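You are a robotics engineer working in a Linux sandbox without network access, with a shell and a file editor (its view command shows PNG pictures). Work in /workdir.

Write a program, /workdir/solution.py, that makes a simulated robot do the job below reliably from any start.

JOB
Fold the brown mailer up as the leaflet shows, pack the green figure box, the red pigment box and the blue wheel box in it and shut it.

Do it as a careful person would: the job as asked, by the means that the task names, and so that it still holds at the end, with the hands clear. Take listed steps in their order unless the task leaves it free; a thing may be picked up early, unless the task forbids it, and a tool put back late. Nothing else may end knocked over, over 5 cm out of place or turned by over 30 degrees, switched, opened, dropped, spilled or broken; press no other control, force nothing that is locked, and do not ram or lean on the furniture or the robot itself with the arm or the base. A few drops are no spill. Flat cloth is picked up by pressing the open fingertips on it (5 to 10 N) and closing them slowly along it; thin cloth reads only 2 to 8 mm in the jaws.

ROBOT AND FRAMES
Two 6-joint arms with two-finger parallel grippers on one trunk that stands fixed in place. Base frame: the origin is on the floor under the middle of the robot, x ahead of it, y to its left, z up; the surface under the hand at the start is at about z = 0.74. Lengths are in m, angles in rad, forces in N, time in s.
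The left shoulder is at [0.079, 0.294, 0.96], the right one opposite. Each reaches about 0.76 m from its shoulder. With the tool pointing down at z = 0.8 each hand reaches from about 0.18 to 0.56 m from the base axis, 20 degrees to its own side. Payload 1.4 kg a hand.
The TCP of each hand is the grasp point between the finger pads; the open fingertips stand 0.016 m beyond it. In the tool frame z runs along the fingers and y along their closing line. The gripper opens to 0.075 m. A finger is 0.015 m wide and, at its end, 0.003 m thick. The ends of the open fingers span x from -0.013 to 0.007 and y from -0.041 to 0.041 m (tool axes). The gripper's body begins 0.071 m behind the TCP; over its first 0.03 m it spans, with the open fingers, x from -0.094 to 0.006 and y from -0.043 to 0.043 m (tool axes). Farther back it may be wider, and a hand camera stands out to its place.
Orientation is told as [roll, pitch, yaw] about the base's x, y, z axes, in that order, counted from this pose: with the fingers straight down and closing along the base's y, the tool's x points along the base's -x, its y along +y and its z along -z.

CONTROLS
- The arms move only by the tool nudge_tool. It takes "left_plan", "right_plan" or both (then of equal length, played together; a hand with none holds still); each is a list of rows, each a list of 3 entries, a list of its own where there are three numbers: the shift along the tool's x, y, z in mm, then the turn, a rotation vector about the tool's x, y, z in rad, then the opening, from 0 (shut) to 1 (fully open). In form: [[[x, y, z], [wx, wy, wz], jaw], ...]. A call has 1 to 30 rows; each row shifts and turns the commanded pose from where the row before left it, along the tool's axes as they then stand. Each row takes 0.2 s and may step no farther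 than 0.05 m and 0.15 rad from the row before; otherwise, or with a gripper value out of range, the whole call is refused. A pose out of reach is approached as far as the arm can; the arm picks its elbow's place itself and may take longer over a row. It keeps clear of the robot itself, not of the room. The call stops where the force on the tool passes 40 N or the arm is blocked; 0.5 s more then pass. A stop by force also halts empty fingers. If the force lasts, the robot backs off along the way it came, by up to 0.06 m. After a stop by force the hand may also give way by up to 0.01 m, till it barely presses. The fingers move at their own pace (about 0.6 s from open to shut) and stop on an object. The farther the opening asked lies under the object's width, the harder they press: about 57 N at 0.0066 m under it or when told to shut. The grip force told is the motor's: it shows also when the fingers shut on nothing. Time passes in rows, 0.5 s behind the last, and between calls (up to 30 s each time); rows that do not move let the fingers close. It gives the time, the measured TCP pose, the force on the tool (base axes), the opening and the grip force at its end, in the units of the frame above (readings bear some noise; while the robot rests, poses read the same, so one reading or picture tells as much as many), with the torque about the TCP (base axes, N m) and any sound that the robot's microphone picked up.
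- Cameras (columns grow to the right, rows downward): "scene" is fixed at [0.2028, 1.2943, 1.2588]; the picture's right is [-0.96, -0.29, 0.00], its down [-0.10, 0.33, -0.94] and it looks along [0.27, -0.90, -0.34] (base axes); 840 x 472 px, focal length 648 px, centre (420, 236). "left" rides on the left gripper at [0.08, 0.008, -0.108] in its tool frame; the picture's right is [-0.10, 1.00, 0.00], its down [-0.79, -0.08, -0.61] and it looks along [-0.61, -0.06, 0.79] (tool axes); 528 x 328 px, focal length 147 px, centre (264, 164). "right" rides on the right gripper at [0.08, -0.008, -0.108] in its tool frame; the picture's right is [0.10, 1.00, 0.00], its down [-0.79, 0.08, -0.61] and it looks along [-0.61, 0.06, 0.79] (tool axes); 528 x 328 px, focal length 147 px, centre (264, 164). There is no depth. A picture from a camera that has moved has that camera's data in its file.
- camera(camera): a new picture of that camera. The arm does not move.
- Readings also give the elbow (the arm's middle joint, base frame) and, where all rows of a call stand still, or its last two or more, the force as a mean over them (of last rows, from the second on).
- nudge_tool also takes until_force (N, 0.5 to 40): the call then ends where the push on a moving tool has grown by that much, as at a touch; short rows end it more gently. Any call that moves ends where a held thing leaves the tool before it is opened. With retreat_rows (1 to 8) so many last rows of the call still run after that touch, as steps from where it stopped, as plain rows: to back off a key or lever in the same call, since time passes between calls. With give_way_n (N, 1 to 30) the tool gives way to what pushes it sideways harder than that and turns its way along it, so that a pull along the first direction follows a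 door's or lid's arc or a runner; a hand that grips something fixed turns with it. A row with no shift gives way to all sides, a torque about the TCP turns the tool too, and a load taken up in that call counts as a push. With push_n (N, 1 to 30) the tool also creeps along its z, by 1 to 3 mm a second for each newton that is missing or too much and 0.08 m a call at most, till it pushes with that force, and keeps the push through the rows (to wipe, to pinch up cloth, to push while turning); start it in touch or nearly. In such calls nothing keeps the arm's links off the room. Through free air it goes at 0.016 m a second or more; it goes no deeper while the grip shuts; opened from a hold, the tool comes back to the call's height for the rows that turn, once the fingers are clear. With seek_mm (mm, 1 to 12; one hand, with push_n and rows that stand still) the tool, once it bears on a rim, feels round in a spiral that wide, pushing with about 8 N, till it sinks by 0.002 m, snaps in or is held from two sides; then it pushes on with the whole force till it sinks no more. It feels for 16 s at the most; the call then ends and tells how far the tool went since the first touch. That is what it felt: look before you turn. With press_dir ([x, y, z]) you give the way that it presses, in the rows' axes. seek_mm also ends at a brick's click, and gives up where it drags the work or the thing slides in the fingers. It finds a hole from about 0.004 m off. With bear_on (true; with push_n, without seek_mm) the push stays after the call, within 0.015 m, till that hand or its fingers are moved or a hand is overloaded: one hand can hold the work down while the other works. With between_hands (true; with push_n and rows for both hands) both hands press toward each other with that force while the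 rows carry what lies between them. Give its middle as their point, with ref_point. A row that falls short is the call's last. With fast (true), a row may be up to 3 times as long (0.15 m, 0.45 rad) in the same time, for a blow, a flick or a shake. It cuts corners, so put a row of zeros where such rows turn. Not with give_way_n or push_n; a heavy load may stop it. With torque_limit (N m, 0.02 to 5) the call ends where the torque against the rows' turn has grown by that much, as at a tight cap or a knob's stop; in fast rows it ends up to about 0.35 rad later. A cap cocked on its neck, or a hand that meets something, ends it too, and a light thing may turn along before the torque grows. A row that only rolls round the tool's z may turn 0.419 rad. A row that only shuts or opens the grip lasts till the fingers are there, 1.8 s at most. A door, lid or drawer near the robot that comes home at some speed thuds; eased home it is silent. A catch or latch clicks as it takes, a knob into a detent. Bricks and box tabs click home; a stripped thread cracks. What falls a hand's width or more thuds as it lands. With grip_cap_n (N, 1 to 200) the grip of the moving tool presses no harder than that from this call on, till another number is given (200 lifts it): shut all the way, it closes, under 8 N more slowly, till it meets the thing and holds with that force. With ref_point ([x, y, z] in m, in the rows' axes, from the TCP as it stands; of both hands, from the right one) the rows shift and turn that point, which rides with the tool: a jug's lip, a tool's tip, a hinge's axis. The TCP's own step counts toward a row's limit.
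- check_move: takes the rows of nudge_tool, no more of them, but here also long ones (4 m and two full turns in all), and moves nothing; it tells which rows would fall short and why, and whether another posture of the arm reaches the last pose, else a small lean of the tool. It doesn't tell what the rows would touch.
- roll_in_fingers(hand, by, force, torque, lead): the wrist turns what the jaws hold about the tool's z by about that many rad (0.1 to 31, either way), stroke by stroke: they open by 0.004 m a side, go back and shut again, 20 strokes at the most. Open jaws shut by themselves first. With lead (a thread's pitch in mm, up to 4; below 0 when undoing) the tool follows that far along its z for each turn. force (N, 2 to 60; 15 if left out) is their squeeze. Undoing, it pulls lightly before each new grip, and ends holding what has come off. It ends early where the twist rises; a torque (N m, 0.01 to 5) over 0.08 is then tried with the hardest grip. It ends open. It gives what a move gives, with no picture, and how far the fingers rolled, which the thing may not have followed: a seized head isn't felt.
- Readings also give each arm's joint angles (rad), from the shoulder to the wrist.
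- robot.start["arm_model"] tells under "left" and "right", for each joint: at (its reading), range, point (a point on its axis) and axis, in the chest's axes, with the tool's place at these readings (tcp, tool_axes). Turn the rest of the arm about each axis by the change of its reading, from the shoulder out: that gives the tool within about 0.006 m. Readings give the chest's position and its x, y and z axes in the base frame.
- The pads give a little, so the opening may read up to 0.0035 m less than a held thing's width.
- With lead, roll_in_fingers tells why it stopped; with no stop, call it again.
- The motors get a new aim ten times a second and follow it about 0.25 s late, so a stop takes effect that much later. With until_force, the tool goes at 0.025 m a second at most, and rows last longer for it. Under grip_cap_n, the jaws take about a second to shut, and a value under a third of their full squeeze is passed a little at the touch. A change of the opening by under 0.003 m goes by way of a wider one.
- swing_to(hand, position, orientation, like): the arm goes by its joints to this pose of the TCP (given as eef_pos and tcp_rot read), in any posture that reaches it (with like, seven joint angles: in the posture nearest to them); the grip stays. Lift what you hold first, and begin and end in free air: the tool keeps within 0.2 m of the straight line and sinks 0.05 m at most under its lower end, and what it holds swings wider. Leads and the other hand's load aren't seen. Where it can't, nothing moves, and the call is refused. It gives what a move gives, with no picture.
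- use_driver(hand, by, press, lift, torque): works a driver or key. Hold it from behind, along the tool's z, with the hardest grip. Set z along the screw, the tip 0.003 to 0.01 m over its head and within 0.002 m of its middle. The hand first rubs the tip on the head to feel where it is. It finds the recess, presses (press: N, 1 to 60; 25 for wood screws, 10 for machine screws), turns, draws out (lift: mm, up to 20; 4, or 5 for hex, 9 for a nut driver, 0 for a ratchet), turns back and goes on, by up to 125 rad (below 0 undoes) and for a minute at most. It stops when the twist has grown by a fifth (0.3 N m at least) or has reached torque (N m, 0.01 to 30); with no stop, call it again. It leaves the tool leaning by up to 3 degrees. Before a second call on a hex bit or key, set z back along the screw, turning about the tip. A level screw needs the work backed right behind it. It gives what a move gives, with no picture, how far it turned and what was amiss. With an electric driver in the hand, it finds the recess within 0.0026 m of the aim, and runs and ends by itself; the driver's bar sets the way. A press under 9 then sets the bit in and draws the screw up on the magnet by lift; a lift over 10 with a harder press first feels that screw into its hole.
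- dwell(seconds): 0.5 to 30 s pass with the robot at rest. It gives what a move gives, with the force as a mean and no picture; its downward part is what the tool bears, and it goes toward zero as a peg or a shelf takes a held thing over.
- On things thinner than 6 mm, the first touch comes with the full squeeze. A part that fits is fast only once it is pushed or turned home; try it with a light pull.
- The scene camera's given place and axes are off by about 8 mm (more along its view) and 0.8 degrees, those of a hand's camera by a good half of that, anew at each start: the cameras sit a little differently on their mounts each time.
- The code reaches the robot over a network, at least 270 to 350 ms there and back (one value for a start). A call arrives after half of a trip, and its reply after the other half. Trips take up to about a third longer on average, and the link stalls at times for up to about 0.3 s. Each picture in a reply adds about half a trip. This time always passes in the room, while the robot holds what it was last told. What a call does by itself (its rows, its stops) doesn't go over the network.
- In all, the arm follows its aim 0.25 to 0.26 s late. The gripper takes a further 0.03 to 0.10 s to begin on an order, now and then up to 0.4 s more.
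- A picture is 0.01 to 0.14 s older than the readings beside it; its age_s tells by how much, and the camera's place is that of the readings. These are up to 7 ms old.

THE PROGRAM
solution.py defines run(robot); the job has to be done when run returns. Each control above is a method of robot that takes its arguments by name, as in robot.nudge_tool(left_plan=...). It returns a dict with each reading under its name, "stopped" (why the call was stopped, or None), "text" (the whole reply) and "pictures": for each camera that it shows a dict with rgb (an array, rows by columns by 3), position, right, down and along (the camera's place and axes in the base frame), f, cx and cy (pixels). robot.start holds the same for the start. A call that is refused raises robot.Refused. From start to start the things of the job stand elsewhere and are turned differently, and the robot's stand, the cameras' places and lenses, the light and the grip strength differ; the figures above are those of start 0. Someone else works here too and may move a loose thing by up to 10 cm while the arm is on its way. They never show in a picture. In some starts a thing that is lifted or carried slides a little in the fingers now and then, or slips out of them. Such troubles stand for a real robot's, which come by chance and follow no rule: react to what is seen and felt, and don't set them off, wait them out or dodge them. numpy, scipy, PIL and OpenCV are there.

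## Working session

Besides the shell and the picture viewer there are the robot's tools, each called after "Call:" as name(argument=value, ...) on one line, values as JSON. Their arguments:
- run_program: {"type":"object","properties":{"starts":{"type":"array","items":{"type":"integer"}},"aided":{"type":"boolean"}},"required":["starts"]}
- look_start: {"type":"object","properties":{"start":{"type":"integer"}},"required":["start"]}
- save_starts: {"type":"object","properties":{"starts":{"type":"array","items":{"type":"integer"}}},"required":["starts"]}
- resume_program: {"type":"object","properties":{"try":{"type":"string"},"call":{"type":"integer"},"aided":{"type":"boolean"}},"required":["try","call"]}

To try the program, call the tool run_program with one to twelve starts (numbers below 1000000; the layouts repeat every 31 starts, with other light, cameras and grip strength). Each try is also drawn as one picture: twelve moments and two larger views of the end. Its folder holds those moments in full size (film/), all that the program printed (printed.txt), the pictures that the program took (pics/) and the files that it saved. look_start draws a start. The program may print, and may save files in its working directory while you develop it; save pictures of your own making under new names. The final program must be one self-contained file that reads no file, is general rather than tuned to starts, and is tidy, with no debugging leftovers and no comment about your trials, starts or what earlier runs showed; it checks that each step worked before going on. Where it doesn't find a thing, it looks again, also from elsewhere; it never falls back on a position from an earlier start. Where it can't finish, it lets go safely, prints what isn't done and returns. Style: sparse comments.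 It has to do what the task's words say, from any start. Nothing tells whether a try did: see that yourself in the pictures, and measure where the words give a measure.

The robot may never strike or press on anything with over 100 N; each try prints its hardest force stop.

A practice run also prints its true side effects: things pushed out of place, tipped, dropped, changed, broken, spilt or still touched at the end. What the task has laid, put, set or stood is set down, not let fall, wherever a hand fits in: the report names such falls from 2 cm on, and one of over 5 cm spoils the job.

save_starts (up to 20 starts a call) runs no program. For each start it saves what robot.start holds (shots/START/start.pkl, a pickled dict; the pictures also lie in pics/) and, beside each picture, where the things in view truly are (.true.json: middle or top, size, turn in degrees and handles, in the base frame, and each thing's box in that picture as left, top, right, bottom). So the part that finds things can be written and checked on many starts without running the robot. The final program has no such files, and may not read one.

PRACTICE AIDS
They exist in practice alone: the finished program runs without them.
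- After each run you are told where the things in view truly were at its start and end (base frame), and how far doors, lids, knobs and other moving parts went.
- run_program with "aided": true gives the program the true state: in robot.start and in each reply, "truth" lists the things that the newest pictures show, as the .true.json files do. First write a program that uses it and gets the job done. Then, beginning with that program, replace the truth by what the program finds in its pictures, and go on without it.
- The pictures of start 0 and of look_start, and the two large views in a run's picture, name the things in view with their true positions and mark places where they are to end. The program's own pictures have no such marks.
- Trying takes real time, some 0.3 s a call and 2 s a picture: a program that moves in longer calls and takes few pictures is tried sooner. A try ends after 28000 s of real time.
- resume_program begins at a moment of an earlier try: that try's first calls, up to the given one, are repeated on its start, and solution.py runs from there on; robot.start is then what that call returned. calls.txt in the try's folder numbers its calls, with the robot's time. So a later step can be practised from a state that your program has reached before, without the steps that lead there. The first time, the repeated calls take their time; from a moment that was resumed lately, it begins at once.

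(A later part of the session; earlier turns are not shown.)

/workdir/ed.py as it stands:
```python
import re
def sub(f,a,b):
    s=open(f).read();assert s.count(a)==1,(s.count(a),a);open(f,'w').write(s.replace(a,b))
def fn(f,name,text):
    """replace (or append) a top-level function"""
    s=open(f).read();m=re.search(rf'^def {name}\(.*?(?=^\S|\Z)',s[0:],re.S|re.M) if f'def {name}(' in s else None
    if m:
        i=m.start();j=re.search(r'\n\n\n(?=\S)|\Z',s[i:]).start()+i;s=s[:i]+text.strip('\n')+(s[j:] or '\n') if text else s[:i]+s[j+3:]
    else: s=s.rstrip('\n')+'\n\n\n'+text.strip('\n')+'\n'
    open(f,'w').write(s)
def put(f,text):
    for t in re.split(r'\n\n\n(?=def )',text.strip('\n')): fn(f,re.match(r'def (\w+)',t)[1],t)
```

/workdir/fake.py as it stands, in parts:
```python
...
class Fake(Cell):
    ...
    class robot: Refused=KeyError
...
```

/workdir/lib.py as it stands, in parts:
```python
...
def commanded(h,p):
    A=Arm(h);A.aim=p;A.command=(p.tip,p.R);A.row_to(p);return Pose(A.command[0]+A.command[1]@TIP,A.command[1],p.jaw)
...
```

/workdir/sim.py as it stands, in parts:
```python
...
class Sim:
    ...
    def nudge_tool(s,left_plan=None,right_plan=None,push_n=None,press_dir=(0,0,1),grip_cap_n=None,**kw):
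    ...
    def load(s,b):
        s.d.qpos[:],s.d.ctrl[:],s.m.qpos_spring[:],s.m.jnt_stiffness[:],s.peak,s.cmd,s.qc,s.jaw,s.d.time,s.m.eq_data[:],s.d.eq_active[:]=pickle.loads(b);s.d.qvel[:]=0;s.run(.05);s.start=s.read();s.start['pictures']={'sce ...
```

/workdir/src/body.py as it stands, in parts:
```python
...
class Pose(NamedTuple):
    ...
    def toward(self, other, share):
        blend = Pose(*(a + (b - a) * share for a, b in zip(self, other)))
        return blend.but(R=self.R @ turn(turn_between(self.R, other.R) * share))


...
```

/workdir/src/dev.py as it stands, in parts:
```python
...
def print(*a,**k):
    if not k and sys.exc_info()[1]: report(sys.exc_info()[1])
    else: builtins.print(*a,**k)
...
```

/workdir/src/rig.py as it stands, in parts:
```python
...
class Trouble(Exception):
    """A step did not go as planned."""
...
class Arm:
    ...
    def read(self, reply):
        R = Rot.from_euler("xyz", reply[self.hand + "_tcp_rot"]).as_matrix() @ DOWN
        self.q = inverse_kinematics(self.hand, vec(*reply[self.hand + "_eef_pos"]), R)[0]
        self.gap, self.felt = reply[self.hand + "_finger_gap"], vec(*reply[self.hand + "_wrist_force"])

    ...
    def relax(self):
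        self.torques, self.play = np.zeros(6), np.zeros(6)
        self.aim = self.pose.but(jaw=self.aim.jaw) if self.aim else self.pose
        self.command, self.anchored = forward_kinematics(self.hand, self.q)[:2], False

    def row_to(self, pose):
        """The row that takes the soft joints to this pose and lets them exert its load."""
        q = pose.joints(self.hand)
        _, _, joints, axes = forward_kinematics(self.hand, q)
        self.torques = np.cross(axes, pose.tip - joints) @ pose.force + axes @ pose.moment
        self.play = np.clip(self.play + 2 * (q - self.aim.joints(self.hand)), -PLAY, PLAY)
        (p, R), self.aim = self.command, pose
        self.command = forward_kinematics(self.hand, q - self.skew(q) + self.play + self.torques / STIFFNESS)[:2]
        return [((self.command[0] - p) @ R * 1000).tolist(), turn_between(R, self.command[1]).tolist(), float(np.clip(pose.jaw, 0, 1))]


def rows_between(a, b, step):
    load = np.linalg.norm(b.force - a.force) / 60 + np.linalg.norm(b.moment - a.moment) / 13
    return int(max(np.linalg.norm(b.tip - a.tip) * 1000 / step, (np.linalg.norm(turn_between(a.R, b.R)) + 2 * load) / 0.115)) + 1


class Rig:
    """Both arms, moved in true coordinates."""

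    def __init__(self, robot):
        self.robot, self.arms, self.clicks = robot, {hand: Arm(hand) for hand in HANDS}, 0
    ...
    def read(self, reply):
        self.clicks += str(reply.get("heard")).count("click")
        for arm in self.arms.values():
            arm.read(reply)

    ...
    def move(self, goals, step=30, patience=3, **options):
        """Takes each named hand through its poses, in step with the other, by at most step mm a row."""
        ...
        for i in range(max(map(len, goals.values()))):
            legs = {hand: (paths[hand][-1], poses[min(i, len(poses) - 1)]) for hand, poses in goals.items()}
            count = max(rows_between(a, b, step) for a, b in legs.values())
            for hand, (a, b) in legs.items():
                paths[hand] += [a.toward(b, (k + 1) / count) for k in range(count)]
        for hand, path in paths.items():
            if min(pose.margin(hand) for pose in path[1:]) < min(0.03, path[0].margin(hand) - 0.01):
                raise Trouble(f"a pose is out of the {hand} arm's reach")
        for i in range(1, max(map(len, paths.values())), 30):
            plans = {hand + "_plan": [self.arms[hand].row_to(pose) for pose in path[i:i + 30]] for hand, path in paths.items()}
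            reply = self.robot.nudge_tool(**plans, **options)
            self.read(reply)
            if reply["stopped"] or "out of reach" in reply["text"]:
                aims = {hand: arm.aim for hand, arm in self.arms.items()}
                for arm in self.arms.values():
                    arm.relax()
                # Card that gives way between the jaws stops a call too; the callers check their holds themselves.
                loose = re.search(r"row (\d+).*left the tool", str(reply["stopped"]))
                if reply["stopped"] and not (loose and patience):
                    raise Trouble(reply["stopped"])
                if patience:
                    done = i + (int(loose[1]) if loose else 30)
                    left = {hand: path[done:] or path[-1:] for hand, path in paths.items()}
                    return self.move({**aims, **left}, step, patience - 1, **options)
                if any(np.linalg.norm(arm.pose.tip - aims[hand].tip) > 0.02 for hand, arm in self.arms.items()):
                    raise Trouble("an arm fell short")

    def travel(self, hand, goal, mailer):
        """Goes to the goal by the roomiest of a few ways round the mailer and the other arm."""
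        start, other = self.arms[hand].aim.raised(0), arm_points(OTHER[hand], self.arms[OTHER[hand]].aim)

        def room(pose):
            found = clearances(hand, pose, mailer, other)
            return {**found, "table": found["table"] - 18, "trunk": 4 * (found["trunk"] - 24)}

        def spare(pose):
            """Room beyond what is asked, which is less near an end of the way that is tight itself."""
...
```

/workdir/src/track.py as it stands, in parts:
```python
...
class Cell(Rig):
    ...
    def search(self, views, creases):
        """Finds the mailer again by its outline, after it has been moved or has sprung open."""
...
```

```bash
cd /workdir && python - <<'E'
import pickle
for r in ('127_start136','127_start139','129_start137'):
    C=pickle.load(open(f'runs/{r}/calls.pkl','rb'));L=open(f'runs/{r}/calls.txt').read().split('\n')
    k=0
    for i,(n,rep,aims) in enumerate(C):
        if 'out of reach' in rep['text'] and k<3:
            k+=1
            print(r,n,'dt',round(rep['t']-C[i-1][1]['t'],2),[l for l in rep['text'].split('\n') if not l.startswith(('t:','left_','right_','chest','left joints','right joints'))],{k:v for k,v in rep.items() if not k.startswith(('left_','right_','chest','text'))})
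print(L[5][:300])
E
grep -h "out of reach" runs/*/log.txt | sed -E 's/[0-9.]+//g' | sort | uniq -c | sort -rn | head -12
```

```text
127_start136 325 dt 4.0 ['right hand out of reach, approached as far as the arm can: row 13 (row 13: the arm would meet the other arm; short by 0.005 m and 0.052 rad)'] {'stopped': None, 't': 728.4, 'right hand out of reach, approached as far as the arm can': 'row 13 (row 13: the arm would meet the other arm; short by 0.005 m and 0.052 rad)', "right joints allow a turn about the tool's z of": [1.396, 0.0], 'truth': [{'name': 'brown mailer', 'centre': [0.455, 0.073, 0.741], 'size': [0.206, 0.123, 0.003], 'yaw': -83.0, 'tilt': 0, 'foot_top_z': [0.74, 0.743]}, {'name': 'green figure box', 'centre': [0.317, -0.323, 0.748], 'size': [0.1, 0.055, 0.016], 'yaw': 0.0, 'tilt': 0, 'foot_top_z': [0.74, 0.756]}, {'name': 'brown mailer inside', 'top': [0.459, 0.073, 0.743], 'size': [0.162, 0.096], 'yaw': -83.0}, {'name': 'red pigment box', 'centre': [0.527, -0.321, 0.748], 'size': [0.09, 0.05, 0.016], 'yaw': -180.0, 'tilt': 0, 'foot_top_z': [0.74, 0.756]}, {'name': 'blue wheel box', 'centre': [0.42, -0.322, 0.748], 'size': [0.08, 0.046, 0.016], 'yaw': -179.0, 'tilt': 0, 'foot_top_z': [0.74, 0.756]}, {'name': 'brown mailer left back ear', 'centre': [0.482, 0.162, 0.776], 'handles': [[0.465, 0.149, 0.772]], 'moves': 'turns', 'axis': [-0.02, 0.0, 1.0], 'pivot': [0.503, 0.179, 0.779], 'now': 121.1, 'shut_open': [90.0, 0.0]}, {'name': 'brown mailer right wall top', 'centre': [0.468, -0.027, 0.814], 'moves': 'turns', 'axis': [-0.99, -0.12, 0.0], 'pivot': [0.468, -0.03, 0.814], 'now': 98.2, 'shut_open': [90.0, 0.0]}, {'name': 'brown mailer right outer wall', 'centre': [0.468, -0.03, 0.778], 'moves': 'turns', 'axis': [-0.99, -0.12, 0.0], 'pivot': [0.468, -0.03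, 0.741], 'now': 89.9, 'shut_open': [90.0, 0.0]}, {'name': 'brown mailer right inner wall', 'centre': [0.463, 0.009, 0.798], 'handles': [[0.46, 0.034, 0.786]], 'moves': 'turns', 'axis': [-0.99, -0.12, 0.0], 'pivot': [0.467, -0.023, 0.814], 'now': 17.3, 'shut_open': [90.0, 0.0]}, {'name': 'brown mailer right front ear', 'centre': [0.431, -0.031, 0.779], 'handles': [[0.453, -0.029, 0.776]], 'moves': 'turns', 'axis': [-0.07, -0.01, 1.0], 'pivot': [0.404, -0.034, 0.779], 'now': 89.6, 'shut_open': [90.0, 0.0]}, {'name': 'brown mailer right back ear', 'centre': [0.5, -0.023, 0.776], 'handles': [[0.479, -0.025, 0.772]], 'moves': 'turns', 'axis': [0.02, 0.0, -1.0], 'pivot': [0.528, -0.019, 0.779], 'now': 89.8, 'shut_open': [90.0, 0.0]}, {'name': 'brown mailer left outer wall', 'centre': [0.438, 0.212, 0.742], 'moves': 'turns', 'axis': [0.99, 0.12, 0.0], 'pivot': [0.443, 0.175, 0.741], 'now': 0.4, 'shut_open': [90.0, 0.0]}, {'name': 'brown mailer back wall', 'centre': [0.516, 0.08, 0.778], 'moves': 'turns', 'axis': [0.12, -0.99, 0.0], 'pivot': [0.516, 0.08, 0.741], 'now': 91.0, 'shut_open': [90.0, 0.0]}, {'name': 'brown mailer left front ear', 'centre': [0.376, 0.191, 0.777], 'handles': [[0.374, 0.213, 0.773]], 'moves': 'turns', 'axis': [0.07, 0.01, -1.0], 'pivot': [0.379, 0.164, 0.779], 'now': 0.6, 'shut_open': [90.0, 0.0]}, {'name': 'brown mailer left wall top', 'centre': [0.433, 0.251, 0.742], 'moves': 'turns', 'axis': [0.99, 0.12, 0.0], 'pivot': [0.434, 0.248, 0.742], 'now': 1.1, 'shut_open': [90.0, 0.0]}, {'name': 'brown mailer front wall', 'centre': [0.392, 0.065, 0.778], 'moves': 'turns', 'axis': [-0.12, 0.99, 0.0], 'pivot': [0.394, 0.065, 0.741], 'now': 85.9, 'shut_open': [90.0, 0.0]}]}
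127_start136 345 dt 4.3 ['left hand out of reach, approached as far as the arm can: row 17 (row 17: joint 4 at its end (1 is at the shoulder); short by 0.015 m and 0.052 rad)'] {'stopped': None, 't': 776.4, 'left hand out of reach, approached as far as the arm can': 'row 17 (row 17: joint 4 at its end (1 is at the shoulder); short by 0.015 m and 0.052 rad)', "left joints allow a turn about the tool's z of": [1.571, -0.349], 'truth': [{'name': 'brown mailer', 'centre': [0.453, 0.075, 0.742], 'size': [0.206, 0.123, 0.003], 'yaw': -81.0, 'tilt': 0, 'foot_top_z': [0.74, 0.743]}, {'name': 'green figure box', 'centre': [0.317, -0.323, 0.748], 'size': [0.1, 0.055, 0.016], 'yaw': 0.0, 'tilt': 0, 'foot_top_z': [0.74, 0.756]}, {'name': 'brown mailer inside', 'top': [0.457, 0.075, 0.743], 'size': [0.162, 0.096], 'yaw': -81.0}, {'name': 'red pigment box', 'centre': [0.527, -0.321, 0.748], 'size': [0.09, 0.05, 0.016], 'yaw': -180.0, 'tilt': 0, 'foot_top_z': [0.74, 0.756]}, {'name': 'blue wheel box', 'centre': [0.42, -0.322, 0.748], 'size': [0.08, 0.046, 0.016], 'yaw': -179.0, 'tilt': 0, 'foot_top_z': [0.74, 0.756]}, {'name': 'brown mailer right outer wall', 'centre': [0.469, -0.028, 0.778], 'moves': 'turns', 'axis': [-0.99, -0.16, 0.0], 'pivot': [0.469, -0.027, 0.741], 'now': 89.6, 'shut_open': [90.0, 0.0]}, {'name': 'brown mailer right inner wall', 'centre': [0.468, -0.021, 0.779], 'handles': [[0.468, -0.02, 0.75]], 'moves': 'turns', 'axis': [-0.99, -0.16, 0.0], 'pivot': [0.468, -0.021, 0.815], 'now': 90.0, 'shut_open': [90.0, 0.0]}, {'name': 'brown mailer right wall top', 'centre': [0.468, -0.024, 0.815], 'moves': 'turns', 'axis': [-0.99, -0.16, 0.0], 'pivot': [0.469, -0.028, 0.814], 'now': 89.6, 'shut_open': [90.0, 0.0]}, {'name': 'brown mailer right back ear', 'centre': [0.505, -0.018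, 0.779], 'handles': [[0.483, -0.022, 0.777]], 'moves': 'turns', 'axis': [-0.1, -0.02, -1.0], 'pivot': [0.533, -0.014, 0.779], 'now': 89.5, 'shut_open': [90.0, 0.0]}, {'name': 'brown mailer right front ear', 'centre': [0.431, -0.03, 0.779], 'handles': [[0.453, -0.027, 0.777]], 'moves': 'turns', 'axis': [-0.1, -0.02, 1.0], 'pivot': [0.404, -0.034, 0.779], 'now': 89.5, 'shut_open': [90.0, 0.0]}, {'name': 'brown mailer back wall', 'centre': [0.517, 0.085, 0.778], 'moves': 'turns', 'axis': [0.16, -0.99, 0.0], 'pivot': [0.513, 0.084, 0.742], 'now': 84.3, 'shut_open': [90.0, 0.0]}, {'name': 'brown mailer front wall', 'centre': [0.388, 0.065, 0.778], 'moves': 'turns', 'axis': [-0.16, 0.99, 0.0], 'pivot': [0.392, 0.065, 0.741], 'now': 84.3, 'shut_open': [90.0, 0.0]}, {'name': 'brown mailer right lid wing', 'centre': [0.569, -0.027, 0.866], 'handles': [[0.575, -0.054, 0.88]], 'moves': 'turns', 'axis': [-0.57, -0.09, -0.81], 'pivot': [0.568, 0.0, 0.862], 'now': 12.3, 'shut_open': [90.0, 0.0]}, {'name': 'brown mailer lid', 'centre': [0.555, 0.091, 0.863], 'moves': 'turns', 'axis': [0.16, -0.99, 0.0], 'pivot': [0.521, 0.086, 0.814], 'now': -29.9, 'shut_open': [90.0, 0.0]}, {'name': 'brown mailer left back ear', 'centre': [0.474, 0.188, 0.779], 'handles': [[0.452, 0.192, 0.777]], 'moves': 'turns', 'axis': [0.1, 0.02, 1.0], 'pivot': [0.501, 0.184, 0.779], 'now': 71.7, 'shut_open': [90.0, 0.0]}, {'name': 'brown mailer left lid wing', 'centre': [0.536, 0.209, 0.863], 'handles': [[0.538, 0.238, 0.873]], 'moves': 'turns', 'axis': [0.57, 0.09, 0.81], 'pivot': [0.54, 0.182, 0.862], 'now': 0.5, 'shut_open': [90.0, 0.0]}]}
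127_start139 272 dt 1.3 ['left hand out of reach, approached as far as the arm can: row 2 (row 2: the arm would meet the other arm; short by 0.006 m and 0.017 rad)'] {'stopped': None, 't': 612.1, 'left hand out of reach, approached as far as the arm can': 'row 2 (row 2: the arm would meet the other arm; short by 0.006 m and 0.017 rad)', "left joints allow a turn about the tool's z of": [0.0, -1.222], 'truth': [{'name': 'brown mailer', 'centre': [0.458, 0.061, 0.741], 'size': [0.206, 0.123, 0.003], 'yaw': -87.0, 'tilt': 0, 'foot_top_z': [0.74, 0.743]}, {'name': 'green figure box', 'centre': [0.314, -0.332, 0.748], 'size': [0.1, 0.055, 0.016], 'yaw': -2.0, 'tilt': 0, 'foot_top_z': [0.74, 0.756]}, {'name': 'brown mailer inside', 'top': [0.462, 0.062, 0.743], 'size': [0.162, 0.096], 'yaw': -87.0}, {'name': 'red pigment box', 'centre': [0.463, -0.302, 0.748], 'size': [0.09, 0.05, 0.016], 'yaw': 167.0, 'tilt': 0, 'foot_top_z': [0.74, 0.756]}, {'name': 'blue wheel box', 'centre': [0.564, -0.332, 0.748], 'size': [0.08, 0.046, 0.016], 'yaw': -3.0, 'tilt': 0, 'foot_top_z': [0.74, 0.756]}, {'name': 'brown mailer left back ear', 'centre': [0.49, 0.149, 0.776], 'handles': [[0.472, 0.137, 0.772]], 'moves': 'turns', 'axis': [-0.02, 0.0, 1.0], 'pivot': [0.512, 0.165, 0.779], 'now': 121.1, 'shut_open': [90.0, 0.0]}, {'name': 'brown mailer right inner wall', 'centre': [0.463, -0.035, 0.779], 'handles': [[0.463, -0.035, 0.75]], 'moves': 'turns', 'axis': [-1.0, -0.06, 0.0], 'pivot': [0.463, -0.035, 0.815], 'now': 90.2, 'shut_open': [90.0, 0.0]}, {'name': 'brown mailer right outer wall', 'centre': [0.464, -0.042, 0.778], 'moves': 'turns', 'axis': [-1.0, -0.06, 0.0], 'pivot': [0.464, -0.042, 0.741], 'now': 89.7, 'shut_open': [90.0, 0.0]}, {'name': 'brown mailer right back ear', 'centre': [0.497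, -0.037, 0.776], 'handles': [[0.475, -0.038, 0.772]], 'moves': 'turns', 'axis': [0.02, 0.0, -1.0], 'pivot': [0.524, -0.035, 0.779], 'now': 89.6, 'shut_open': [90.0, 0.0]}, {'name': 'brown mailer right wall top', 'centre': [0.464, -0.039, 0.815], 'moves': 'turns', 'axis': [-1.0, -0.06, 0.0], 'pivot': [0.464, -0.042, 0.814], 'now': 89.7, 'shut_open': [90.0, 0.0]}, {'name': 'brown mailer right front ear', 'centre': [0.43, -0.041, 0.776], 'handles': [[0.452, -0.039, 0.772]], 'moves': 'turns', 'axis': [0.01, 0.0, 1.0], 'pivot': [0.402, -0.042, 0.779], 'now': 89.6, 'shut_open': [90.0, 0.0]}, {'name': 'brown mailer left outer wall', 'centre': [0.449, 0.201, 0.742], 'moves': 'turns', 'axis': [1.0, 0.06, 0.0], 'pivot': [0.451, 0.164, 0.741], 'now': 0.3, 'shut_open': [90.0, 0.0]}, {'name': 'brown mailer back wall', 'centre': [0.518, 0.065, 0.778], 'moves': 'turns', 'axis': [0.06, -1.0, 0.0], 'pivot': [0.519, 0.065, 0.741], 'now': 91.1, 'shut_open': [90.0, 0.0]}, {'name': 'brown mailer left front ear', 'centre': [0.389, 0.185, 0.777], 'handles': [[0.388, 0.207, 0.773]], 'moves': 'turns', 'axis': [-0.01, 0.0, -1.0], 'pivot': [0.391, 0.157, 0.779], 'now': 0.9, 'shut_open': [90.0, 0.0]}, {'name': 'brown mailer left wall top', 'centre': [0.447, 0.241, 0.742], 'moves': 'turns', 'axis': [1.0, 0.06, 0.0], 'pivot': [0.447, 0.237, 0.742], 'now': 1.1, 'shut_open': [90.0, 0.0]}, {'name': 'brown mailer left lid wing', 'centre': [0.539, 0.186, 0.867], 'handles': [[0.543, 0.215, 0.878]], 'moves': 'turns', 'axis': [0.48, 0.03, 0.88], 'pivot': [0.54, 0.158, 0.866], 'now': 0.1, 'shut_open': [90.0, 0.0]}]}
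127_start139 275 dt 4.7 ['left hand out of reach, approached as far as the arm can: row 19 (row 19: joint 4 at its end (1 is at the shoulder); short by 0.014 m and 0.052 rad)'] {'stopped': None, 't': 621.7, 'left hand out of reach, approached as far as the arm can': 'row 19 (row 19: joint 4 at its end (1 is at the shoulder); short by 0.014 m and 0.052 rad)', "left joints allow a turn about the tool's z of": [1.396, -0.349], 'truth': [{'name': 'brown mailer', 'centre': [0.453, 0.062, 0.745], 'size': [0.206, 0.123, 0.003], 'yaw': -84.0, 'tilt': 2, 'foot_top_z': [0.74, 0.75]}, {'name': 'green figure box', 'centre': [0.314, -0.332, 0.748], 'size': [0.1, 0.055, 0.016], 'yaw': -2.0, 'tilt': 0, 'foot_top_z': [0.74, 0.756]}, {'name': 'brown mailer inside', 'top': [0.457, 0.063, 0.746], 'size': [0.162, 0.096], 'yaw': -84.0}, {'name': 'red pigment box', 'centre': [0.463, -0.302, 0.748], 'size': [0.09, 0.05, 0.016], 'yaw': 167.0, 'tilt': 0, 'foot_top_z': [0.74, 0.756]}, {'name': 'blue wheel box', 'centre': [0.564, -0.332, 0.748], 'size': [0.08, 0.046, 0.016], 'yaw': -3.0, 'tilt': 0, 'foot_top_z': [0.74, 0.756]}, {'name': 'brown mailer right outer wall', 'centre': [0.463, -0.042, 0.778], 'moves': 'turns', 'axis': [-0.99, -0.1, 0.0], 'pivot': [0.463, -0.04, 0.741], 'now': 89.6, 'shut_open': [90.0, 0.0]}, {'name': 'brown mailer right inner wall', 'centre': [0.463, -0.035, 0.779], 'handles': [[0.463, -0.033, 0.75]], 'moves': 'turns', 'axis': [-0.99, -0.1, 0.0], 'pivot': [0.463, -0.037, 0.815], 'now': 90.0, 'shut_open': [90.0, 0.0]}, {'name': 'brown mailer right back ear', 'centre': [0.5, -0.035, 0.779], 'handles': [[0.478, -0.037, 0.778]], 'moves': 'turns', 'axis': [-0.1, 0.02, -0.99], 'pivot': [0.528, -0.032, 0.779], 'now': 89.5, 'shut_open': [90.0, 0.0]}, {'name': 'brown mailer right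 wall top', 'centre': [0.463, -0.04, 0.815], 'moves': 'turns', 'axis': [-0.99, -0.1, 0.0], 'pivot': [0.464, -0.043, 0.814], 'now': 89.4, 'shut_open': [90.0, 0.0]}, {'name': 'brown mailer right front ear', 'centre': [0.426, -0.042, 0.779], 'handles': [[0.448, -0.04, 0.777]], 'moves': 'turns', 'axis': [-0.1, -0.04, 0.99], 'pivot': [0.398, -0.045, 0.779], 'now': 89.5, 'shut_open': [90.0, 0.0]}, {'name': 'brown mailer back wall', 'centre': [0.518, 0.068, 0.781], 'moves': 'turns', 'axis': [0.1, -0.99, -0.03], 'pivot': [0.514, 0.069, 0.745], 'now': 84.3, 'shut_open': [90.0, 0.0]}, {'name': 'brown mailer right lid wing', 'centre': [0.566, -0.05, 0.864], 'handles': [[0.574, -0.078, 0.874]], 'moves': 'turns', 'axis': [-0.58, -0.03, -0.82], 'pivot': [0.564, -0.023, 0.862], 'now': 5.2, 'shut_open': [90.0, 0.0]}, {'name': 'brown mailer front wall', 'centre': [0.388, 0.054, 0.781], 'moves': 'turns', 'axis': [-0.1, 0.99, 0.03], 'pivot': [0.392, 0.056, 0.745], 'now': 84.3, 'shut_open': [90.0, 0.0]}, {'name': 'brown mailer lid', 'centre': [0.556, 0.069, 0.866], 'moves': 'turns', 'axis': [0.1, -0.99, -0.03], 'pivot': [0.521, 0.067, 0.818], 'now': -29.7, 'shut_open': [90.0, 0.0]}, {'name': 'brown mailer left back ear', 'centre': [0.48, 0.173, 0.786], 'handles': [[0.459, 0.177, 0.784]], 'moves': 'turns', 'axis': [0.1, -0.02, 0.99], 'pivot': [0.507, 0.167, 0.785], 'now': 71.9, 'shut_open': [90.0, 0.0]}, {'name': 'brown mailer left lid wing', 'centre': [0.544, 0.188, 0.871], 'handles': [[0.548, 0.216, 0.881]], 'moves': 'turns', 'axis': [0.58, 0.03, 0.82], 'pivot': [0.546, 0.16, 0.868], 'now': 0.1, 'shut_open': [90.0, 0.0]}]}
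127_start139 281 dt 5.0 ['right hand out of reach, approached as far as the arm can: row 20 (row 20: joint 4 at its end (1 is at the shoulder); short by 0.005 m and 0.017 rad)', 'stops so far: 1'] {'stopped': None, 't': 637.7, 'right hand out of reach, approached as far as the arm can': 'row 20 (row 20: joint 4 at its end (1 is at the shoulder); short by 0.005 m and 0.017 rad)', "right joints allow a turn about the tool's z of": [2.443, -1.745], 'stops so far': 1, 'truth': [{'name': 'brown mailer', 'centre': [0.451, 0.033, 0.741], 'size': [0.206, 0.123, 0.003], 'yaw': -79.0, 'tilt': 0, 'foot_top_z': [0.74, 0.743]}, {'name': 'green figure box', 'centre': [0.314, -0.332, 0.748], 'size': [0.1, 0.055, 0.016], 'yaw': -2.0, 'tilt': 0, 'foot_top_z': [0.74, 0.756]}, {'name': 'brown mailer inside', 'top': [0.455, 0.034, 0.743], 'size': [0.162, 0.096], 'yaw': -79.0}, {'name': 'red pigment box', 'centre': [0.463, -0.302, 0.748], 'size': [0.09, 0.05, 0.016], 'yaw': 167.0, 'tilt': 0, 'foot_top_z': [0.74, 0.756]}, {'name': 'blue wheel box', 'centre': [0.564, -0.332, 0.748], 'size': [0.08, 0.046, 0.016], 'yaw': -3.0, 'tilt': 0, 'foot_top_z': [0.74, 0.756]}, {'name': 'brown mailer left lid wing', 'centre': [0.531, 0.169, 0.863], 'handles': [[0.532, 0.199, 0.873]], 'moves': 'turns', 'axis': [0.57, 0.11, 0.82], 'pivot': [0.535, 0.142, 0.862], 'now': 0.1, 'shut_open': [90.0, 0.0]}, {'name': 'brown mailer left inner wall', 'centre': [0.411, 0.248, 0.742], 'handles': [[0.406, 0.276, 0.743]], 'moves': 'turns', 'axis': [0.98, 0.18, 0.0], 'pivot': [0.417, 0.213, 0.742], 'now': 0.7, 'shut_open': [90.0, 0.0]}, {'name': 'brown mailer left front ear', 'centre': [0.364, 0.147, 0.777], 'handles': [[0.361, 0.168, 0.773]], 'moves': 'turns', 'axis': [0.1, 0.02, -1.0], 'pivot': [0.368, 0.119, 0.779], 'now':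 0.9, 'shut_open': [90.0, 0.0]}, {'name': 'brown mailer right wall top', 'centre': [0.469, -0.066, 0.815], 'moves': 'turns', 'axis': [-0.98, -0.18, 0.0], 'pivot': [0.47, -0.069, 0.814], 'now': 89.3, 'shut_open': [90.0, 0.0]}, {'name': 'brown mailer left wall top', 'centre': [0.418, 0.21, 0.742], 'moves': 'turns', 'axis': [0.98, 0.18, 0.0], 'pivot': [0.419, 0.206, 0.741], 'now': 0.7, 'shut_open': [90.0, 0.0]}, {'name': 'brown mailer right front ear', 'centre': [0.432, -0.072, 0.779], 'handles': [[0.454, -0.069, 0.777]], 'moves': 'turns', 'axis': [-0.1, -0.02, 1.0], 'pivot': [0.405, -0.077, 0.779], 'now': 89.5, 'shut_open': [90.0, 0.0]}, {'name': 'brown mailer left back ear', 'centre': [0.469, 0.147, 0.779], 'handles': [[0.447, 0.15, 0.777]], 'moves': 'turns', 'axis': [0.1, 0.02, 1.0], 'pivot': [0.497, 0.143, 0.779], 'now': 71.6, 'shut_open': [90.0, 0.0]}, {'name': 'brown mailer right outer wall', 'centre': [0.47, -0.069, 0.778], 'moves': 'turns', 'axis': [-0.98, -0.18, 0.0], 'pivot': [0.47, -0.069, 0.741], 'now': 89.6, 'shut_open': [90.0, 0.0]}, {'name': 'brown mailer left outer wall', 'centre': [0.425, 0.17, 0.741], 'moves': 'turns', 'axis': [0.98, 0.18, 0.0], 'pivot': [0.432, 0.134, 0.742], 'now': -0.0, 'shut_open': [90.0, 0.0]}, {'name': 'brown mailer right inner wall', 'centre': [0.468, -0.062, 0.779], 'handles': [[0.468, -0.061, 0.75]], 'moves': 'turns', 'axis': [-0.98, -0.18, 0.0], 'pivot': [0.469, -0.063, 0.815], 'now': 90.1, 'shut_open': [90.0, 0.0]}, {'name': 'brown mailer right lid wing', 'centre': [0.572, -0.066, 0.865], 'handles': [[0.582, -0.093, 0.876]], 'moves': 'turns', 'axis': [-0.57, -0.11, -0.82], 'pivot': [0.568, -0.039, 0.862], 'now': 5.2, 'shut_open': [90.0, 0.0]}]}
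129_start137 455 dt 3.4 ["right hand out of reach, approached as far as the arm can: row 10 (row 10: the arm would meet the robot's body; short by 0.011 m and 0.0 rad)"] {'stopped': None, 't': 1086.0, 'right hand out of reach, approached as far as the arm can': "row 10 (row 10: the arm would meet the robot's body; short by 0.011 m and 0.0 rad)", "right joints allow a turn about the tool's z of": [0.873, 0.0], 'truth': [{'name': 'brown mailer', 'centre': [0.41, 0.0, 0.741], 'size': [0.206, 0.123, 0.003], 'yaw': -90.0, 'tilt': 0, 'foot_top_z': [0.74, 0.743]}, {'name': 'green figure box', 'centre': [0.4, -0.014, 0.751], 'size': [0.1, 0.055, 0.016], 'yaw': 88.0, 'tilt': 0, 'foot_top_z': [0.743, 0.759]}, {'name': 'brown mailer inside', 'top': [0.414, 0.0, 0.743], 'size': [0.162, 0.096], 'yaw': -90.0}, {'name': 'red pigment box', 'centre': [0.397, -0.017, 0.767], 'size': [0.09, 0.05, 0.016], 'yaw': 88.0, 'tilt': 0, 'foot_top_z': [0.759, 0.775]}, {'name': 'blue wheel box', 'centre': [0.397, -0.016, 0.783], 'size': [0.08, 0.046, 0.016], 'yaw': -92.0, 'tilt': 0, 'foot_top_z': [0.775, 0.791]}, {'name': 'brown mailer back wall', 'centre': [0.474, 0.0, 0.778], 'moves': 'turns', 'axis': [0.0, -1.0, 0.0], 'pivot': [0.472, 0.0, 0.741], 'now': 87.0, 'shut_open': [90.0, 0.0]}, {'name': 'brown mailer front wall', 'centre': [0.345, 0.0, 0.778], 'moves': 'turns', 'axis': [0.0, 1.0, 0.0], 'pivot': [0.349, 0.0, 0.741], 'now': 83.8, 'shut_open': [90.0, 0.0]}, {'name': 'brown mailer tuck flap', 'centre': [0.354, 0.0, 0.777], 'handles': [[0.352, 0.0, 0.752]], 'moves': 'turns', 'axis': [0.0, -1.0, 0.0], 'pivot': [0.356, 0.0, 0.81], 'now': 84.0, 'shut_open': [90.0, 0.0]}, {'name': 'brown mailer lid', 'centre': [0.416, 0.0, 0.812], 'moves': 'turns', 'axis': [0.0, -1.0, 0.0], 'pivot': [0.476, 0.0, 0.814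], 'now': 95.2, 'shut_open': [90.0, 0.0]}, {'name': 'brown mailer right back ear', 'centre': [0.446, -0.1, 0.778], 'handles': [[0.424, -0.1, 0.775]], 'moves': 'turns', 'axis': [-0.05, 0.0, -1.0], 'pivot': [0.474, -0.1, 0.779], 'now': 89.5, 'shut_open': [90.0, 0.0]}, {'name': 'brown mailer right front ear', 'centre': [0.373, -0.1, 0.779], 'handles': [[0.395, -0.1, 0.778]], 'moves': 'turns', 'axis': [-0.11, 0.0, 0.99], 'pivot': [0.345, -0.1, 0.779], 'now': 89.6, 'shut_open': [90.0, 0.0]}, {'name': 'brown mailer left lid wing', 'centre': [0.417, 0.093, 0.785], 'handles': [[0.406, 0.093, 0.756]], 'moves': 'turns', 'axis': [-1.0, 0.0, -0.04], 'pivot': [0.417, 0.092, 0.812], 'now': 89.2, 'shut_open': [90.0, 0.0]}, {'name': 'brown mailer right lid wing', 'centre': [0.417, -0.092, 0.785], 'handles': [[0.406, -0.093, 0.756]], 'moves': 'turns', 'axis': [1.0, 0.0, 0.04], 'pivot': [0.417, -0.092, 0.812], 'now': 89.2, 'shut_open': [90.0, 0.0]}, {'name': 'brown mailer right wall top', 'centre': [0.41, -0.1, 0.815], 'moves': 'turns', 'axis': [-1.0, 0.0, 0.0], 'pivot': [0.41, -0.104, 0.814], 'now': 84.1, 'shut_open': [90.0, 0.0]}, {'name': 'brown mailer left wall top', 'centre': [0.41, 0.1, 0.815], 'moves': 'turns', 'axis': [1.0, 0.0, 0.0], 'pivot': [0.41, 0.104, 0.814], 'now': 83.9, 'shut_open': [90.0, 0.0]}, {'name': 'brown mailer left front ear', 'centre': [0.372, 0.1, 0.779], 'handles': [[0.395, 0.1, 0.778]], 'moves': 'turns', 'axis': [0.11, 0.0, -0.99], 'pivot': [0.345, 0.1, 0.779], 'now': 89.6, 'shut_open': [90.0, 0.0]}]}
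129_start137 456 dt 1.1 ["right hand out of reach, approached as far as the arm can: row 1 (row 1: the arm would meet the robot's body; short by 0.029 m and 0.017 rad)"] {'stopped': None, 't': 1087.1, 'right hand out of reach, approached as far as the arm can': "row 1 (row 1: the arm would meet the robot's body; short by 0.029 m and 0.017 rad)", "left joints allow a turn about the tool's z of": [2.618, -1.571], "right joints allow a turn about the tool's z of": [0.873, 0.0], 'truth': [{'name': 'brown mailer', 'centre': [0.41, 0.0, 0.741], 'size': [0.206, 0.123, 0.003], 'yaw': -90.0, 'tilt': 0, 'foot_top_z': [0.74, 0.743]}, {'name': 'green figure box', 'centre': [0.4, -0.014, 0.751], 'size': [0.1, 0.055, 0.016], 'yaw': 88.0, 'tilt': 0, 'foot_top_z': [0.743, 0.759]}, {'name': 'brown mailer inside', 'top': [0.414, 0.0, 0.743], 'size': [0.162, 0.096], 'yaw': -90.0}, {'name': 'red pigment box', 'centre': [0.397, -0.017, 0.767], 'size': [0.09, 0.05, 0.016], 'yaw': 88.0, 'tilt': 0, 'foot_top_z': [0.759, 0.775]}, {'name': 'blue wheel box', 'centre': [0.397, -0.016, 0.783], 'size': [0.08, 0.046, 0.016], 'yaw': -92.0, 'tilt': 0, 'foot_top_z': [0.775, 0.791]}, {'name': 'brown mailer back wall', 'centre': [0.474, 0.0, 0.778], 'moves': 'turns', 'axis': [0.0, -1.0, 0.0], 'pivot': [0.472, 0.0, 0.741], 'now': 87.0, 'shut_open': [90.0, 0.0]}, {'name': 'brown mailer front wall', 'centre': [0.345, 0.0, 0.778], 'moves': 'turns', 'axis': [0.0, 1.0, 0.0], 'pivot': [0.349, 0.0, 0.741], 'now': 83.8, 'shut_open': [90.0, 0.0]}, {'name': 'brown mailer tuck flap', 'centre': [0.354, 0.0, 0.777], 'handles': [[0.352, 0.0, 0.752]], 'moves': 'turns', 'axis': [0.0, -1.0, 0.0], 'pivot': [0.356, 0.0, 0.81], 'now': 84.0, 'shut_open': [90.0, 0.0]}, {'name': 'brown mailer lid', 'centre': [0.416, 0.0, 0.812],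 'moves': 'turns', 'axis': [0.0, -1.0, 0.0], 'pivot': [0.476, 0.0, 0.814], 'now': 95.2, 'shut_open': [90.0, 0.0]}, {'name': 'brown mailer right back ear', 'centre': [0.446, -0.1, 0.778], 'handles': [[0.424, -0.1, 0.775]], 'moves': 'turns', 'axis': [-0.05, 0.0, -1.0], 'pivot': [0.474, -0.1, 0.779], 'now': 89.5, 'shut_open': [90.0, 0.0]}, {'name': 'brown mailer right front ear', 'centre': [0.373, -0.1, 0.779], 'handles': [[0.395, -0.1, 0.778]], 'moves': 'turns', 'axis': [-0.11, 0.0, 0.99], 'pivot': [0.345, -0.1, 0.779], 'now': 89.6, 'shut_open': [90.0, 0.0]}, {'name': 'brown mailer left lid wing', 'centre': [0.417, 0.093, 0.785], 'handles': [[0.406, 0.093, 0.756]], 'moves': 'turns', 'axis': [-1.0, 0.0, -0.04], 'pivot': [0.417, 0.092, 0.812], 'now': 89.2, 'shut_open': [90.0, 0.0]}, {'name': 'brown mailer right lid wing', 'centre': [0.417, -0.092, 0.785], 'handles': [[0.406, -0.093, 0.756]], 'moves': 'turns', 'axis': [1.0, 0.0, 0.04], 'pivot': [0.417, -0.092, 0.812], 'now': 89.2, 'shut_open': [90.0, 0.0]}, {'name': 'brown mailer right wall top', 'centre': [0.41, -0.1, 0.815], 'moves': 'turns', 'axis': [-1.0, 0.0, 0.0], 'pivot': [0.41, -0.104, 0.814], 'now': 84.1, 'shut_open': [90.0, 0.0]}, {'name': 'brown mailer left inner wall', 'centre': [0.41, 0.097, 0.779], 'handles': [[0.41, 0.096, 0.751]], 'moves': 'turns', 'axis': [1.0, 0.0, 0.0], 'pivot': [0.41, 0.097, 0.815], 'now': 95.5, 'shut_open': [90.0, 0.0]}, {'name': 'brown mailer left wall top', 'centre': [0.41, 0.1, 0.815], 'moves': 'turns', 'axis': [1.0, 0.0, 0.0], 'pivot': [0.41, 0.104, 0.814], 'now': 83.9, 'shut_open': [90.0, 0.0]}]}
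129_start137 457 dt 1.2 ["right hand out of reach, approached as far as the arm can: row 1 (row 1: the arm would meet the robot's body; short by 0.03 m and 0.017 rad)"] {'stopped': None, 't': 1088.3, 'right hand out of reach, approached as far as the arm can': "row 1 (row 1: the arm would meet the robot's body; short by 0.03 m and 0.017 rad)", "left joints allow a turn about the tool's z of": [2.618, -1.571], "right joints allow a turn about the tool's z of": [0.873, 0.0], 'truth': [{'name': 'brown mailer', 'centre': [0.41, 0.0, 0.741], 'size': [0.206, 0.123, 0.003], 'yaw': -90.0, 'tilt': 0, 'foot_top_z': [0.74, 0.743]}, {'name': 'green figure box', 'centre': [0.4, -0.014, 0.751], 'size': [0.1, 0.055, 0.016], 'yaw': 88.0, 'tilt': 0, 'foot_top_z': [0.743, 0.759]}, {'name': 'brown mailer inside', 'top': [0.414, 0.0, 0.743], 'size': [0.162, 0.096], 'yaw': -90.0}, {'name': 'red pigment box', 'centre': [0.397, -0.017, 0.767], 'size': [0.09, 0.05, 0.016], 'yaw': 88.0, 'tilt': 0, 'foot_top_z': [0.759, 0.775]}, {'name': 'blue wheel box', 'centre': [0.397, -0.016, 0.783], 'size': [0.08, 0.046, 0.016], 'yaw': -92.0, 'tilt': 0, 'foot_top_z': [0.775, 0.791]}, {'name': 'brown mailer back wall', 'centre': [0.474, 0.0, 0.778], 'moves': 'turns', 'axis': [0.0, -1.0, 0.0], 'pivot': [0.472, 0.0, 0.741], 'now': 87.0, 'shut_open': [90.0, 0.0]}, {'name': 'brown mailer front wall', 'centre': [0.345, 0.0, 0.778], 'moves': 'turns', 'axis': [0.0, 1.0, 0.0], 'pivot': [0.349, 0.0, 0.741], 'now': 83.8, 'shut_open': [90.0, 0.0]}, {'name': 'brown mailer tuck flap', 'centre': [0.354, 0.0, 0.777], 'handles': [[0.352, 0.0, 0.752]], 'moves': 'turns', 'axis': [0.0, -1.0, 0.0], 'pivot': [0.356, 0.0, 0.81], 'now': 84.0, 'shut_open': [90.0, 0.0]}, {'name': 'brown mailer lid', 'centre': [0.416, 0.0, 0.812], 'moves':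 'turns', 'axis': [0.0, -1.0, 0.0], 'pivot': [0.476, 0.0, 0.814], 'now': 95.2, 'shut_open': [90.0, 0.0]}, {'name': 'brown mailer right back ear', 'centre': [0.446, -0.1, 0.778], 'handles': [[0.424, -0.1, 0.775]], 'moves': 'turns', 'axis': [-0.05, 0.0, -1.0], 'pivot': [0.474, -0.1, 0.779], 'now': 89.5, 'shut_open': [90.0, 0.0]}, {'name': 'brown mailer right front ear', 'centre': [0.373, -0.1, 0.779], 'handles': [[0.395, -0.1, 0.778]], 'moves': 'turns', 'axis': [-0.11, 0.0, 0.99], 'pivot': [0.345, -0.1, 0.779], 'now': 89.6, 'shut_open': [90.0, 0.0]}, {'name': 'brown mailer left lid wing', 'centre': [0.417, 0.093, 0.785], 'handles': [[0.406, 0.093, 0.756]], 'moves': 'turns', 'axis': [-1.0, 0.0, -0.04], 'pivot': [0.417, 0.092, 0.812], 'now': 89.2, 'shut_open': [90.0, 0.0]}, {'name': 'brown mailer right lid wing', 'centre': [0.417, -0.092, 0.785], 'handles': [[0.406, -0.093, 0.756]], 'moves': 'turns', 'axis': [1.0, 0.0, 0.04], 'pivot': [0.417, -0.092, 0.812], 'now': 89.2, 'shut_open': [90.0, 0.0]}, {'name': 'brown mailer right wall top', 'centre': [0.41, -0.1, 0.815], 'moves': 'turns', 'axis': [-1.0, 0.0, 0.0], 'pivot': [0.41, -0.104, 0.814], 'now': 84.1, 'shut_open': [90.0, 0.0]}, {'name': 'brown mailer left wall top', 'centre': [0.41, 0.1, 0.815], 'moves': 'turns', 'axis': [1.0, 0.0, 0.0], 'pivot': [0.41, 0.104, 0.814], 'now': 83.9, 'shut_open': [90.0, 0.0]}, {'name': 'brown mailer left inner wall', 'centre': [0.41, 0.097, 0.779], 'handles': [[0.41, 0.096, 0.751]], 'moves': 'turns', 'axis': [1.0, 0.0, 0.0], 'pivot': [0.41, 0.097, 0.815], 'now': 95.5, 'shut_open': [90.0, 0.0]}]}
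6 6.3 s camera
     44  TXT right hand out of reach, approached as far as the arm can: row  (row : the arm would meet the robot's body; short by  m and  rad)
     10  TXT right hand out of reach, approached as far as the arm can: row  (row : the arm would meet the other arm; short by  m and  rad)
      6 TXT left hand out of reach, approached as far as the arm can: row  (row : the arm would meet the robot's body; short by  m and  rad)
      6 TXT left hand out of reach, approached as far as the arm can: row  (row : the arm would meet the other arm; short by  m and  rad)
      5  TXT left hand out of reach, approached as far as the arm can: row  (row : the arm would meet the other arm; short by  m and  rad)
      4 TXT right hand out of reach, approached as far as the arm can: row  (row : the arm would meet the robot's body; short by  m and  rad)
      3  TXT left hand out of reach, approached as far as the arm can: row  (row : joint  at its end ( is at the shoulder); short by  m and  rad)
      1  TXT right hand out of reach, approached as far as the arm can: row  (row : joint  at its end ( is at the shoulder); short by  m and  rad)
      1  TXT left hand out of reach, approached as far as the arm can: row  (row : the arm would meet the robot's body; short by  m and  rad)
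```

```bash
cd /workdir && python - <<'E'
from ed import *
s=open('src/rig.py').read()
a=s.index('        for i in range(1, max(map(len, paths.values())), 30):');b=s.index('    def travel(')
s=s[:a]+'''        for i in range(1, max(map(len, paths.values())), 30):
            before = {hand: (arm.aim, arm.command, arm.play) for hand, arm in self.arms.items()}
            plans = {hand + "_plan": [self.arms[hand].row_to(pose) for pose in path[i:i + 30]] for hand, path in paths.items()}
            reply = self.robot.nudge_tool(**plans, **options)
            self.read(reply)
            if reply["stopped"]:
                aims = {hand: arm.aim for hand, arm in self.arms.items()}
                for arm in self.arms.values():
                    arm.relax()
                # Card that gives way between the jaws stops a call too; the callers check their holds themselves.
                loose = re.search(r"row (\\d+).*left the tool", str(reply["stopped"]))
                if not (loose and patience):
                    raise Trouble(reply["stopped"])
                left = {hand: path[i + int(loose[1]):] or path[-1:] for hand, path in paths.items()}
                return self.move({**aims, **left}, step, patience - 1, **options)
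            short = re.search(r"out of reach.*?row (\\d+)", reply["text"])
            if short:
                done = i + int(short[1])
                for hand, path in paths.items():
                    self.arms[hand].retrace(before[hand], path[i:done], hand + " hand out of reach" in reply["text"])
                if patience:
                    left = {hand: path[done + (len(path) - done) // patience:] or path[-1:] for hand, path in paths.items()}
                    return self.move(left, step, patience - 1, **options)
                if any(np.linalg.norm(self.arms[hand].pose.tip - path[-1].tip) > 0.02 for hand, path in paths.items()):
                    raise Trouble("an arm fell short")
                return

'''+s[b:]
s=s.replace('''float(np.clip(pose.jaw, 0, 1))]
''','''float(np.clip(pose.jaw, 0, 1))]

    def retrace(self, before, poses, fell_short):
        """A call ends at a row that is out of reach, and unlike a stop it leaves the loads commanded."""
        self.aim, self.command, self.play = before
        for pose in poses[:-1]:
            self.row_to(pose)
        self.row_to(self.aim.toward(poses[-1], 0.5 if fell_short else 1))
        self.anchored = self.anchored and not fell_short
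        if fell_short and np.linalg.norm(self.aim.force) < 0.5:
            self.relax()
''')
open('src/rig.py','w').write(s)
E
./x 'unhook_front(c);release(c,"right",70)' -r 127_start139:roll_sider@271
```

```text
resume 127_start139 271
```

Call:
resume_program(try="127_start139", call=271, aided=true)

```text
start 139: the program ran to its end; ended at 626 s after 4 calls; force stops 0; side effects: none; picture: runs/131_start139/film.png
truly, at the start (base frame, m): brown mailer middle [0.331, 0.085, 0.741], turned -91.0 degrees; green figure box middle [0.295, -0.243, 0.748], turned 88.0 degrees; brown mailer inside top [0.335, 0.085, 0.743], turned -91.0 degrees; red pigment box middle [0.463, -0.302, 0.748], turned 167.0 degrees; blue wheel box middle [0.529, -0.156, 0.748], turned 33.0 degrees; brown mailer front wall middle [0.233, 0.088, 0.741], turned to 0.0 degrees (shut 90.0, open 0.0); brown mailer right front ear middle [0.231, -0.04, 0.741], turned to -0.0 degrees (shut 90.0, open 0.0); brown mailer right outer wall middle [0.328, -0.055, 0.741], turned to 0.0 degrees (shut 90.0, open 0.0); brown mailer right inner wall middle [0.326, -0.134, 0.741], turned to 0.0 degrees (shut 90.0, open 0.0); brown mailer right wall top middle [0.327, -0.094, 0.741], turned to 0.0 degrees (shut 90.0, open 0.0); brown mailer back wall middle [0.429, 0.083, 0.741], turned to -0.0 degrees (shut 90.0, open 0.0); brown mailer left front ear middle [0.237, 0.215, 0.741], turned to -0.0 degrees (shut 90.0, open 0.0); brown mailer right back ear middle [0.425, -0.045, 0.741], turned to 0.0 degrees (shut 90.0, open 0.0); brown mailer left outer wall middle [0.334, 0.225, 0.741], turned to 0.0 degrees (shut 90.0, open 0.0); brown mailer left wall top middle [0.335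, 0.265, 0.741], turned to 0.0 degrees (shut 90.0, open 0.0); brown mailer left back ear middle [0.431, 0.211, 0.741], turned to 0.0 degrees (shut 90.0, open 0.0)
truly, at the end (base frame, m): brown mailer middle [0.458, 0.062, 0.741], turned -87.0 degrees; green figure box middle [0.314, -0.332, 0.748], turned -2.0 degrees; brown mailer inside top [0.462, 0.062, 0.743], turned -87.0 degrees; red pigment box middle [0.463, -0.302, 0.748], turned 167.0 degrees; blue wheel box middle [0.564, -0.332, 0.748], turned -3.0 degrees; brown mailer right wall top middle [0.464, -0.038, 0.815], turned to 89.3 degrees (shut 90.0, open 0.0); brown mailer right front ear middle [0.427, -0.04, 0.779], turned to 89.5 degrees (shut 90.0, open 0.0); brown mailer right inner wall middle [0.464, -0.035, 0.779], turned to 90.2 degrees (shut 90.0, open 0.0); brown mailer right outer wall middle [0.464, -0.042, 0.778], turned to 89.6 degrees (shut 90.0, open 0.0); brown mailer right back ear middle [0.501, -0.036, 0.779], turned to 89.5 degrees (shut 90.0, open 0.0); brown mailer front wall middle [0.393, 0.058, 0.778], turned to 84.3 degrees (shut 90.0, open 0.0); brown mailer right lid wing middle [0.566, -0.052, 0.865], turned to 5.2 degrees (shut 90.0, open 0.0); brown mailer back wall middle [0.523, 0.065, 0.778], turned to 84.3 degrees (shut 90.0, open 0.0); brown mailer lid middle [0.562, 0.068, 0.863], turned to -29.7 degrees (shut 90.0, open 0.0); brown mailer left back ear middle [0.491, 0.172, 0.779], turned to 71.9 degrees (shut 90.0, open 0.0); brown mailer left front ear middle [0.387, 0.185, 0.777], turned to 0.9 degrees (shut 90.0, open 0.0)
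truly, parts that move: brown mailer front wall turns from 90 (shut) to 0 (open) degrees: 0 at the start, 0 to 90.3 on the way, 84.3 at the end; brown mailer right front ear turns from 90 (shut) to 0 (open) degrees: -0 at the start, -0 to 168.9 on the way, 89.5 at the end; brown mailer right outer wall turns from 90 (shut) to 0 (open) degrees: 0 at the start, -0.1 to 90.2 on the way, 89.6 at the end; brown mailer right inner wall turns from 90 (shut) to 0 (open) degrees: 0 at the start, 0 to 111.1 on the way, 90.2 at the end; brown mailer right wall top turns from 90 (shut) to 0 (open) degrees: 0 at the start, 0 to 89.7 on the way, 89.3 at the end; brown mailer back wall turns from 90 (shut) to 0 (open) degrees: -0 at the start, -0.1 to 148.5 on the way, 84.3 at the end; brown mailer left front ear turns from 90 (shut) to 0 (open) degrees: -0 at the start, -0 to 1 on the way, 0.9 at the end; brown mailer right back ear turns from 90 (shut) to 0 (open) degrees: 0 at the start, -29.1 to 166.7 on the way, 89.5 at the end
```

```bash
cd /workdir && ./lg 14 131 | cut -c1-200
```

```text
# runs/131_start139
start fw:90 rfe:90 row:90 riw:90 rwt:90 bw:91 rbe:90 lbe:121 l:-30 rlw:12 M:458,61,-87,0 GRE:314,-332,748,-2,0 RED:463,-302,748,167,0 BLU:564,-332,748,-3,0
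carry_to L-98,49,30 e-3,4,4 F0,0,-3 g2 bw:84 lbe:97 M:459,62,-87,2
release L-89,-15,80 e-2,-1,0 F-0,1,-1 g34 fw:84 lbe:72 rlw:5
unhook_front L-239,-83,241 e-1,-1,0 F0,0,1 M:459,62,-87,0
release R95,-26,84 e-5,7,6 F-0,1,-1 g33 
== end 275 t625.7
```

```bash
cd /workdir && ./x 'steer_by_ear(c,[(89.5,126),(89.5,132)],10,0.65*CAMERA_MOUNT);unhook_front(c);release(c,"right",70)' -r 127_start139:roll_sider@271
```

```text
resume 127_start139 271
```

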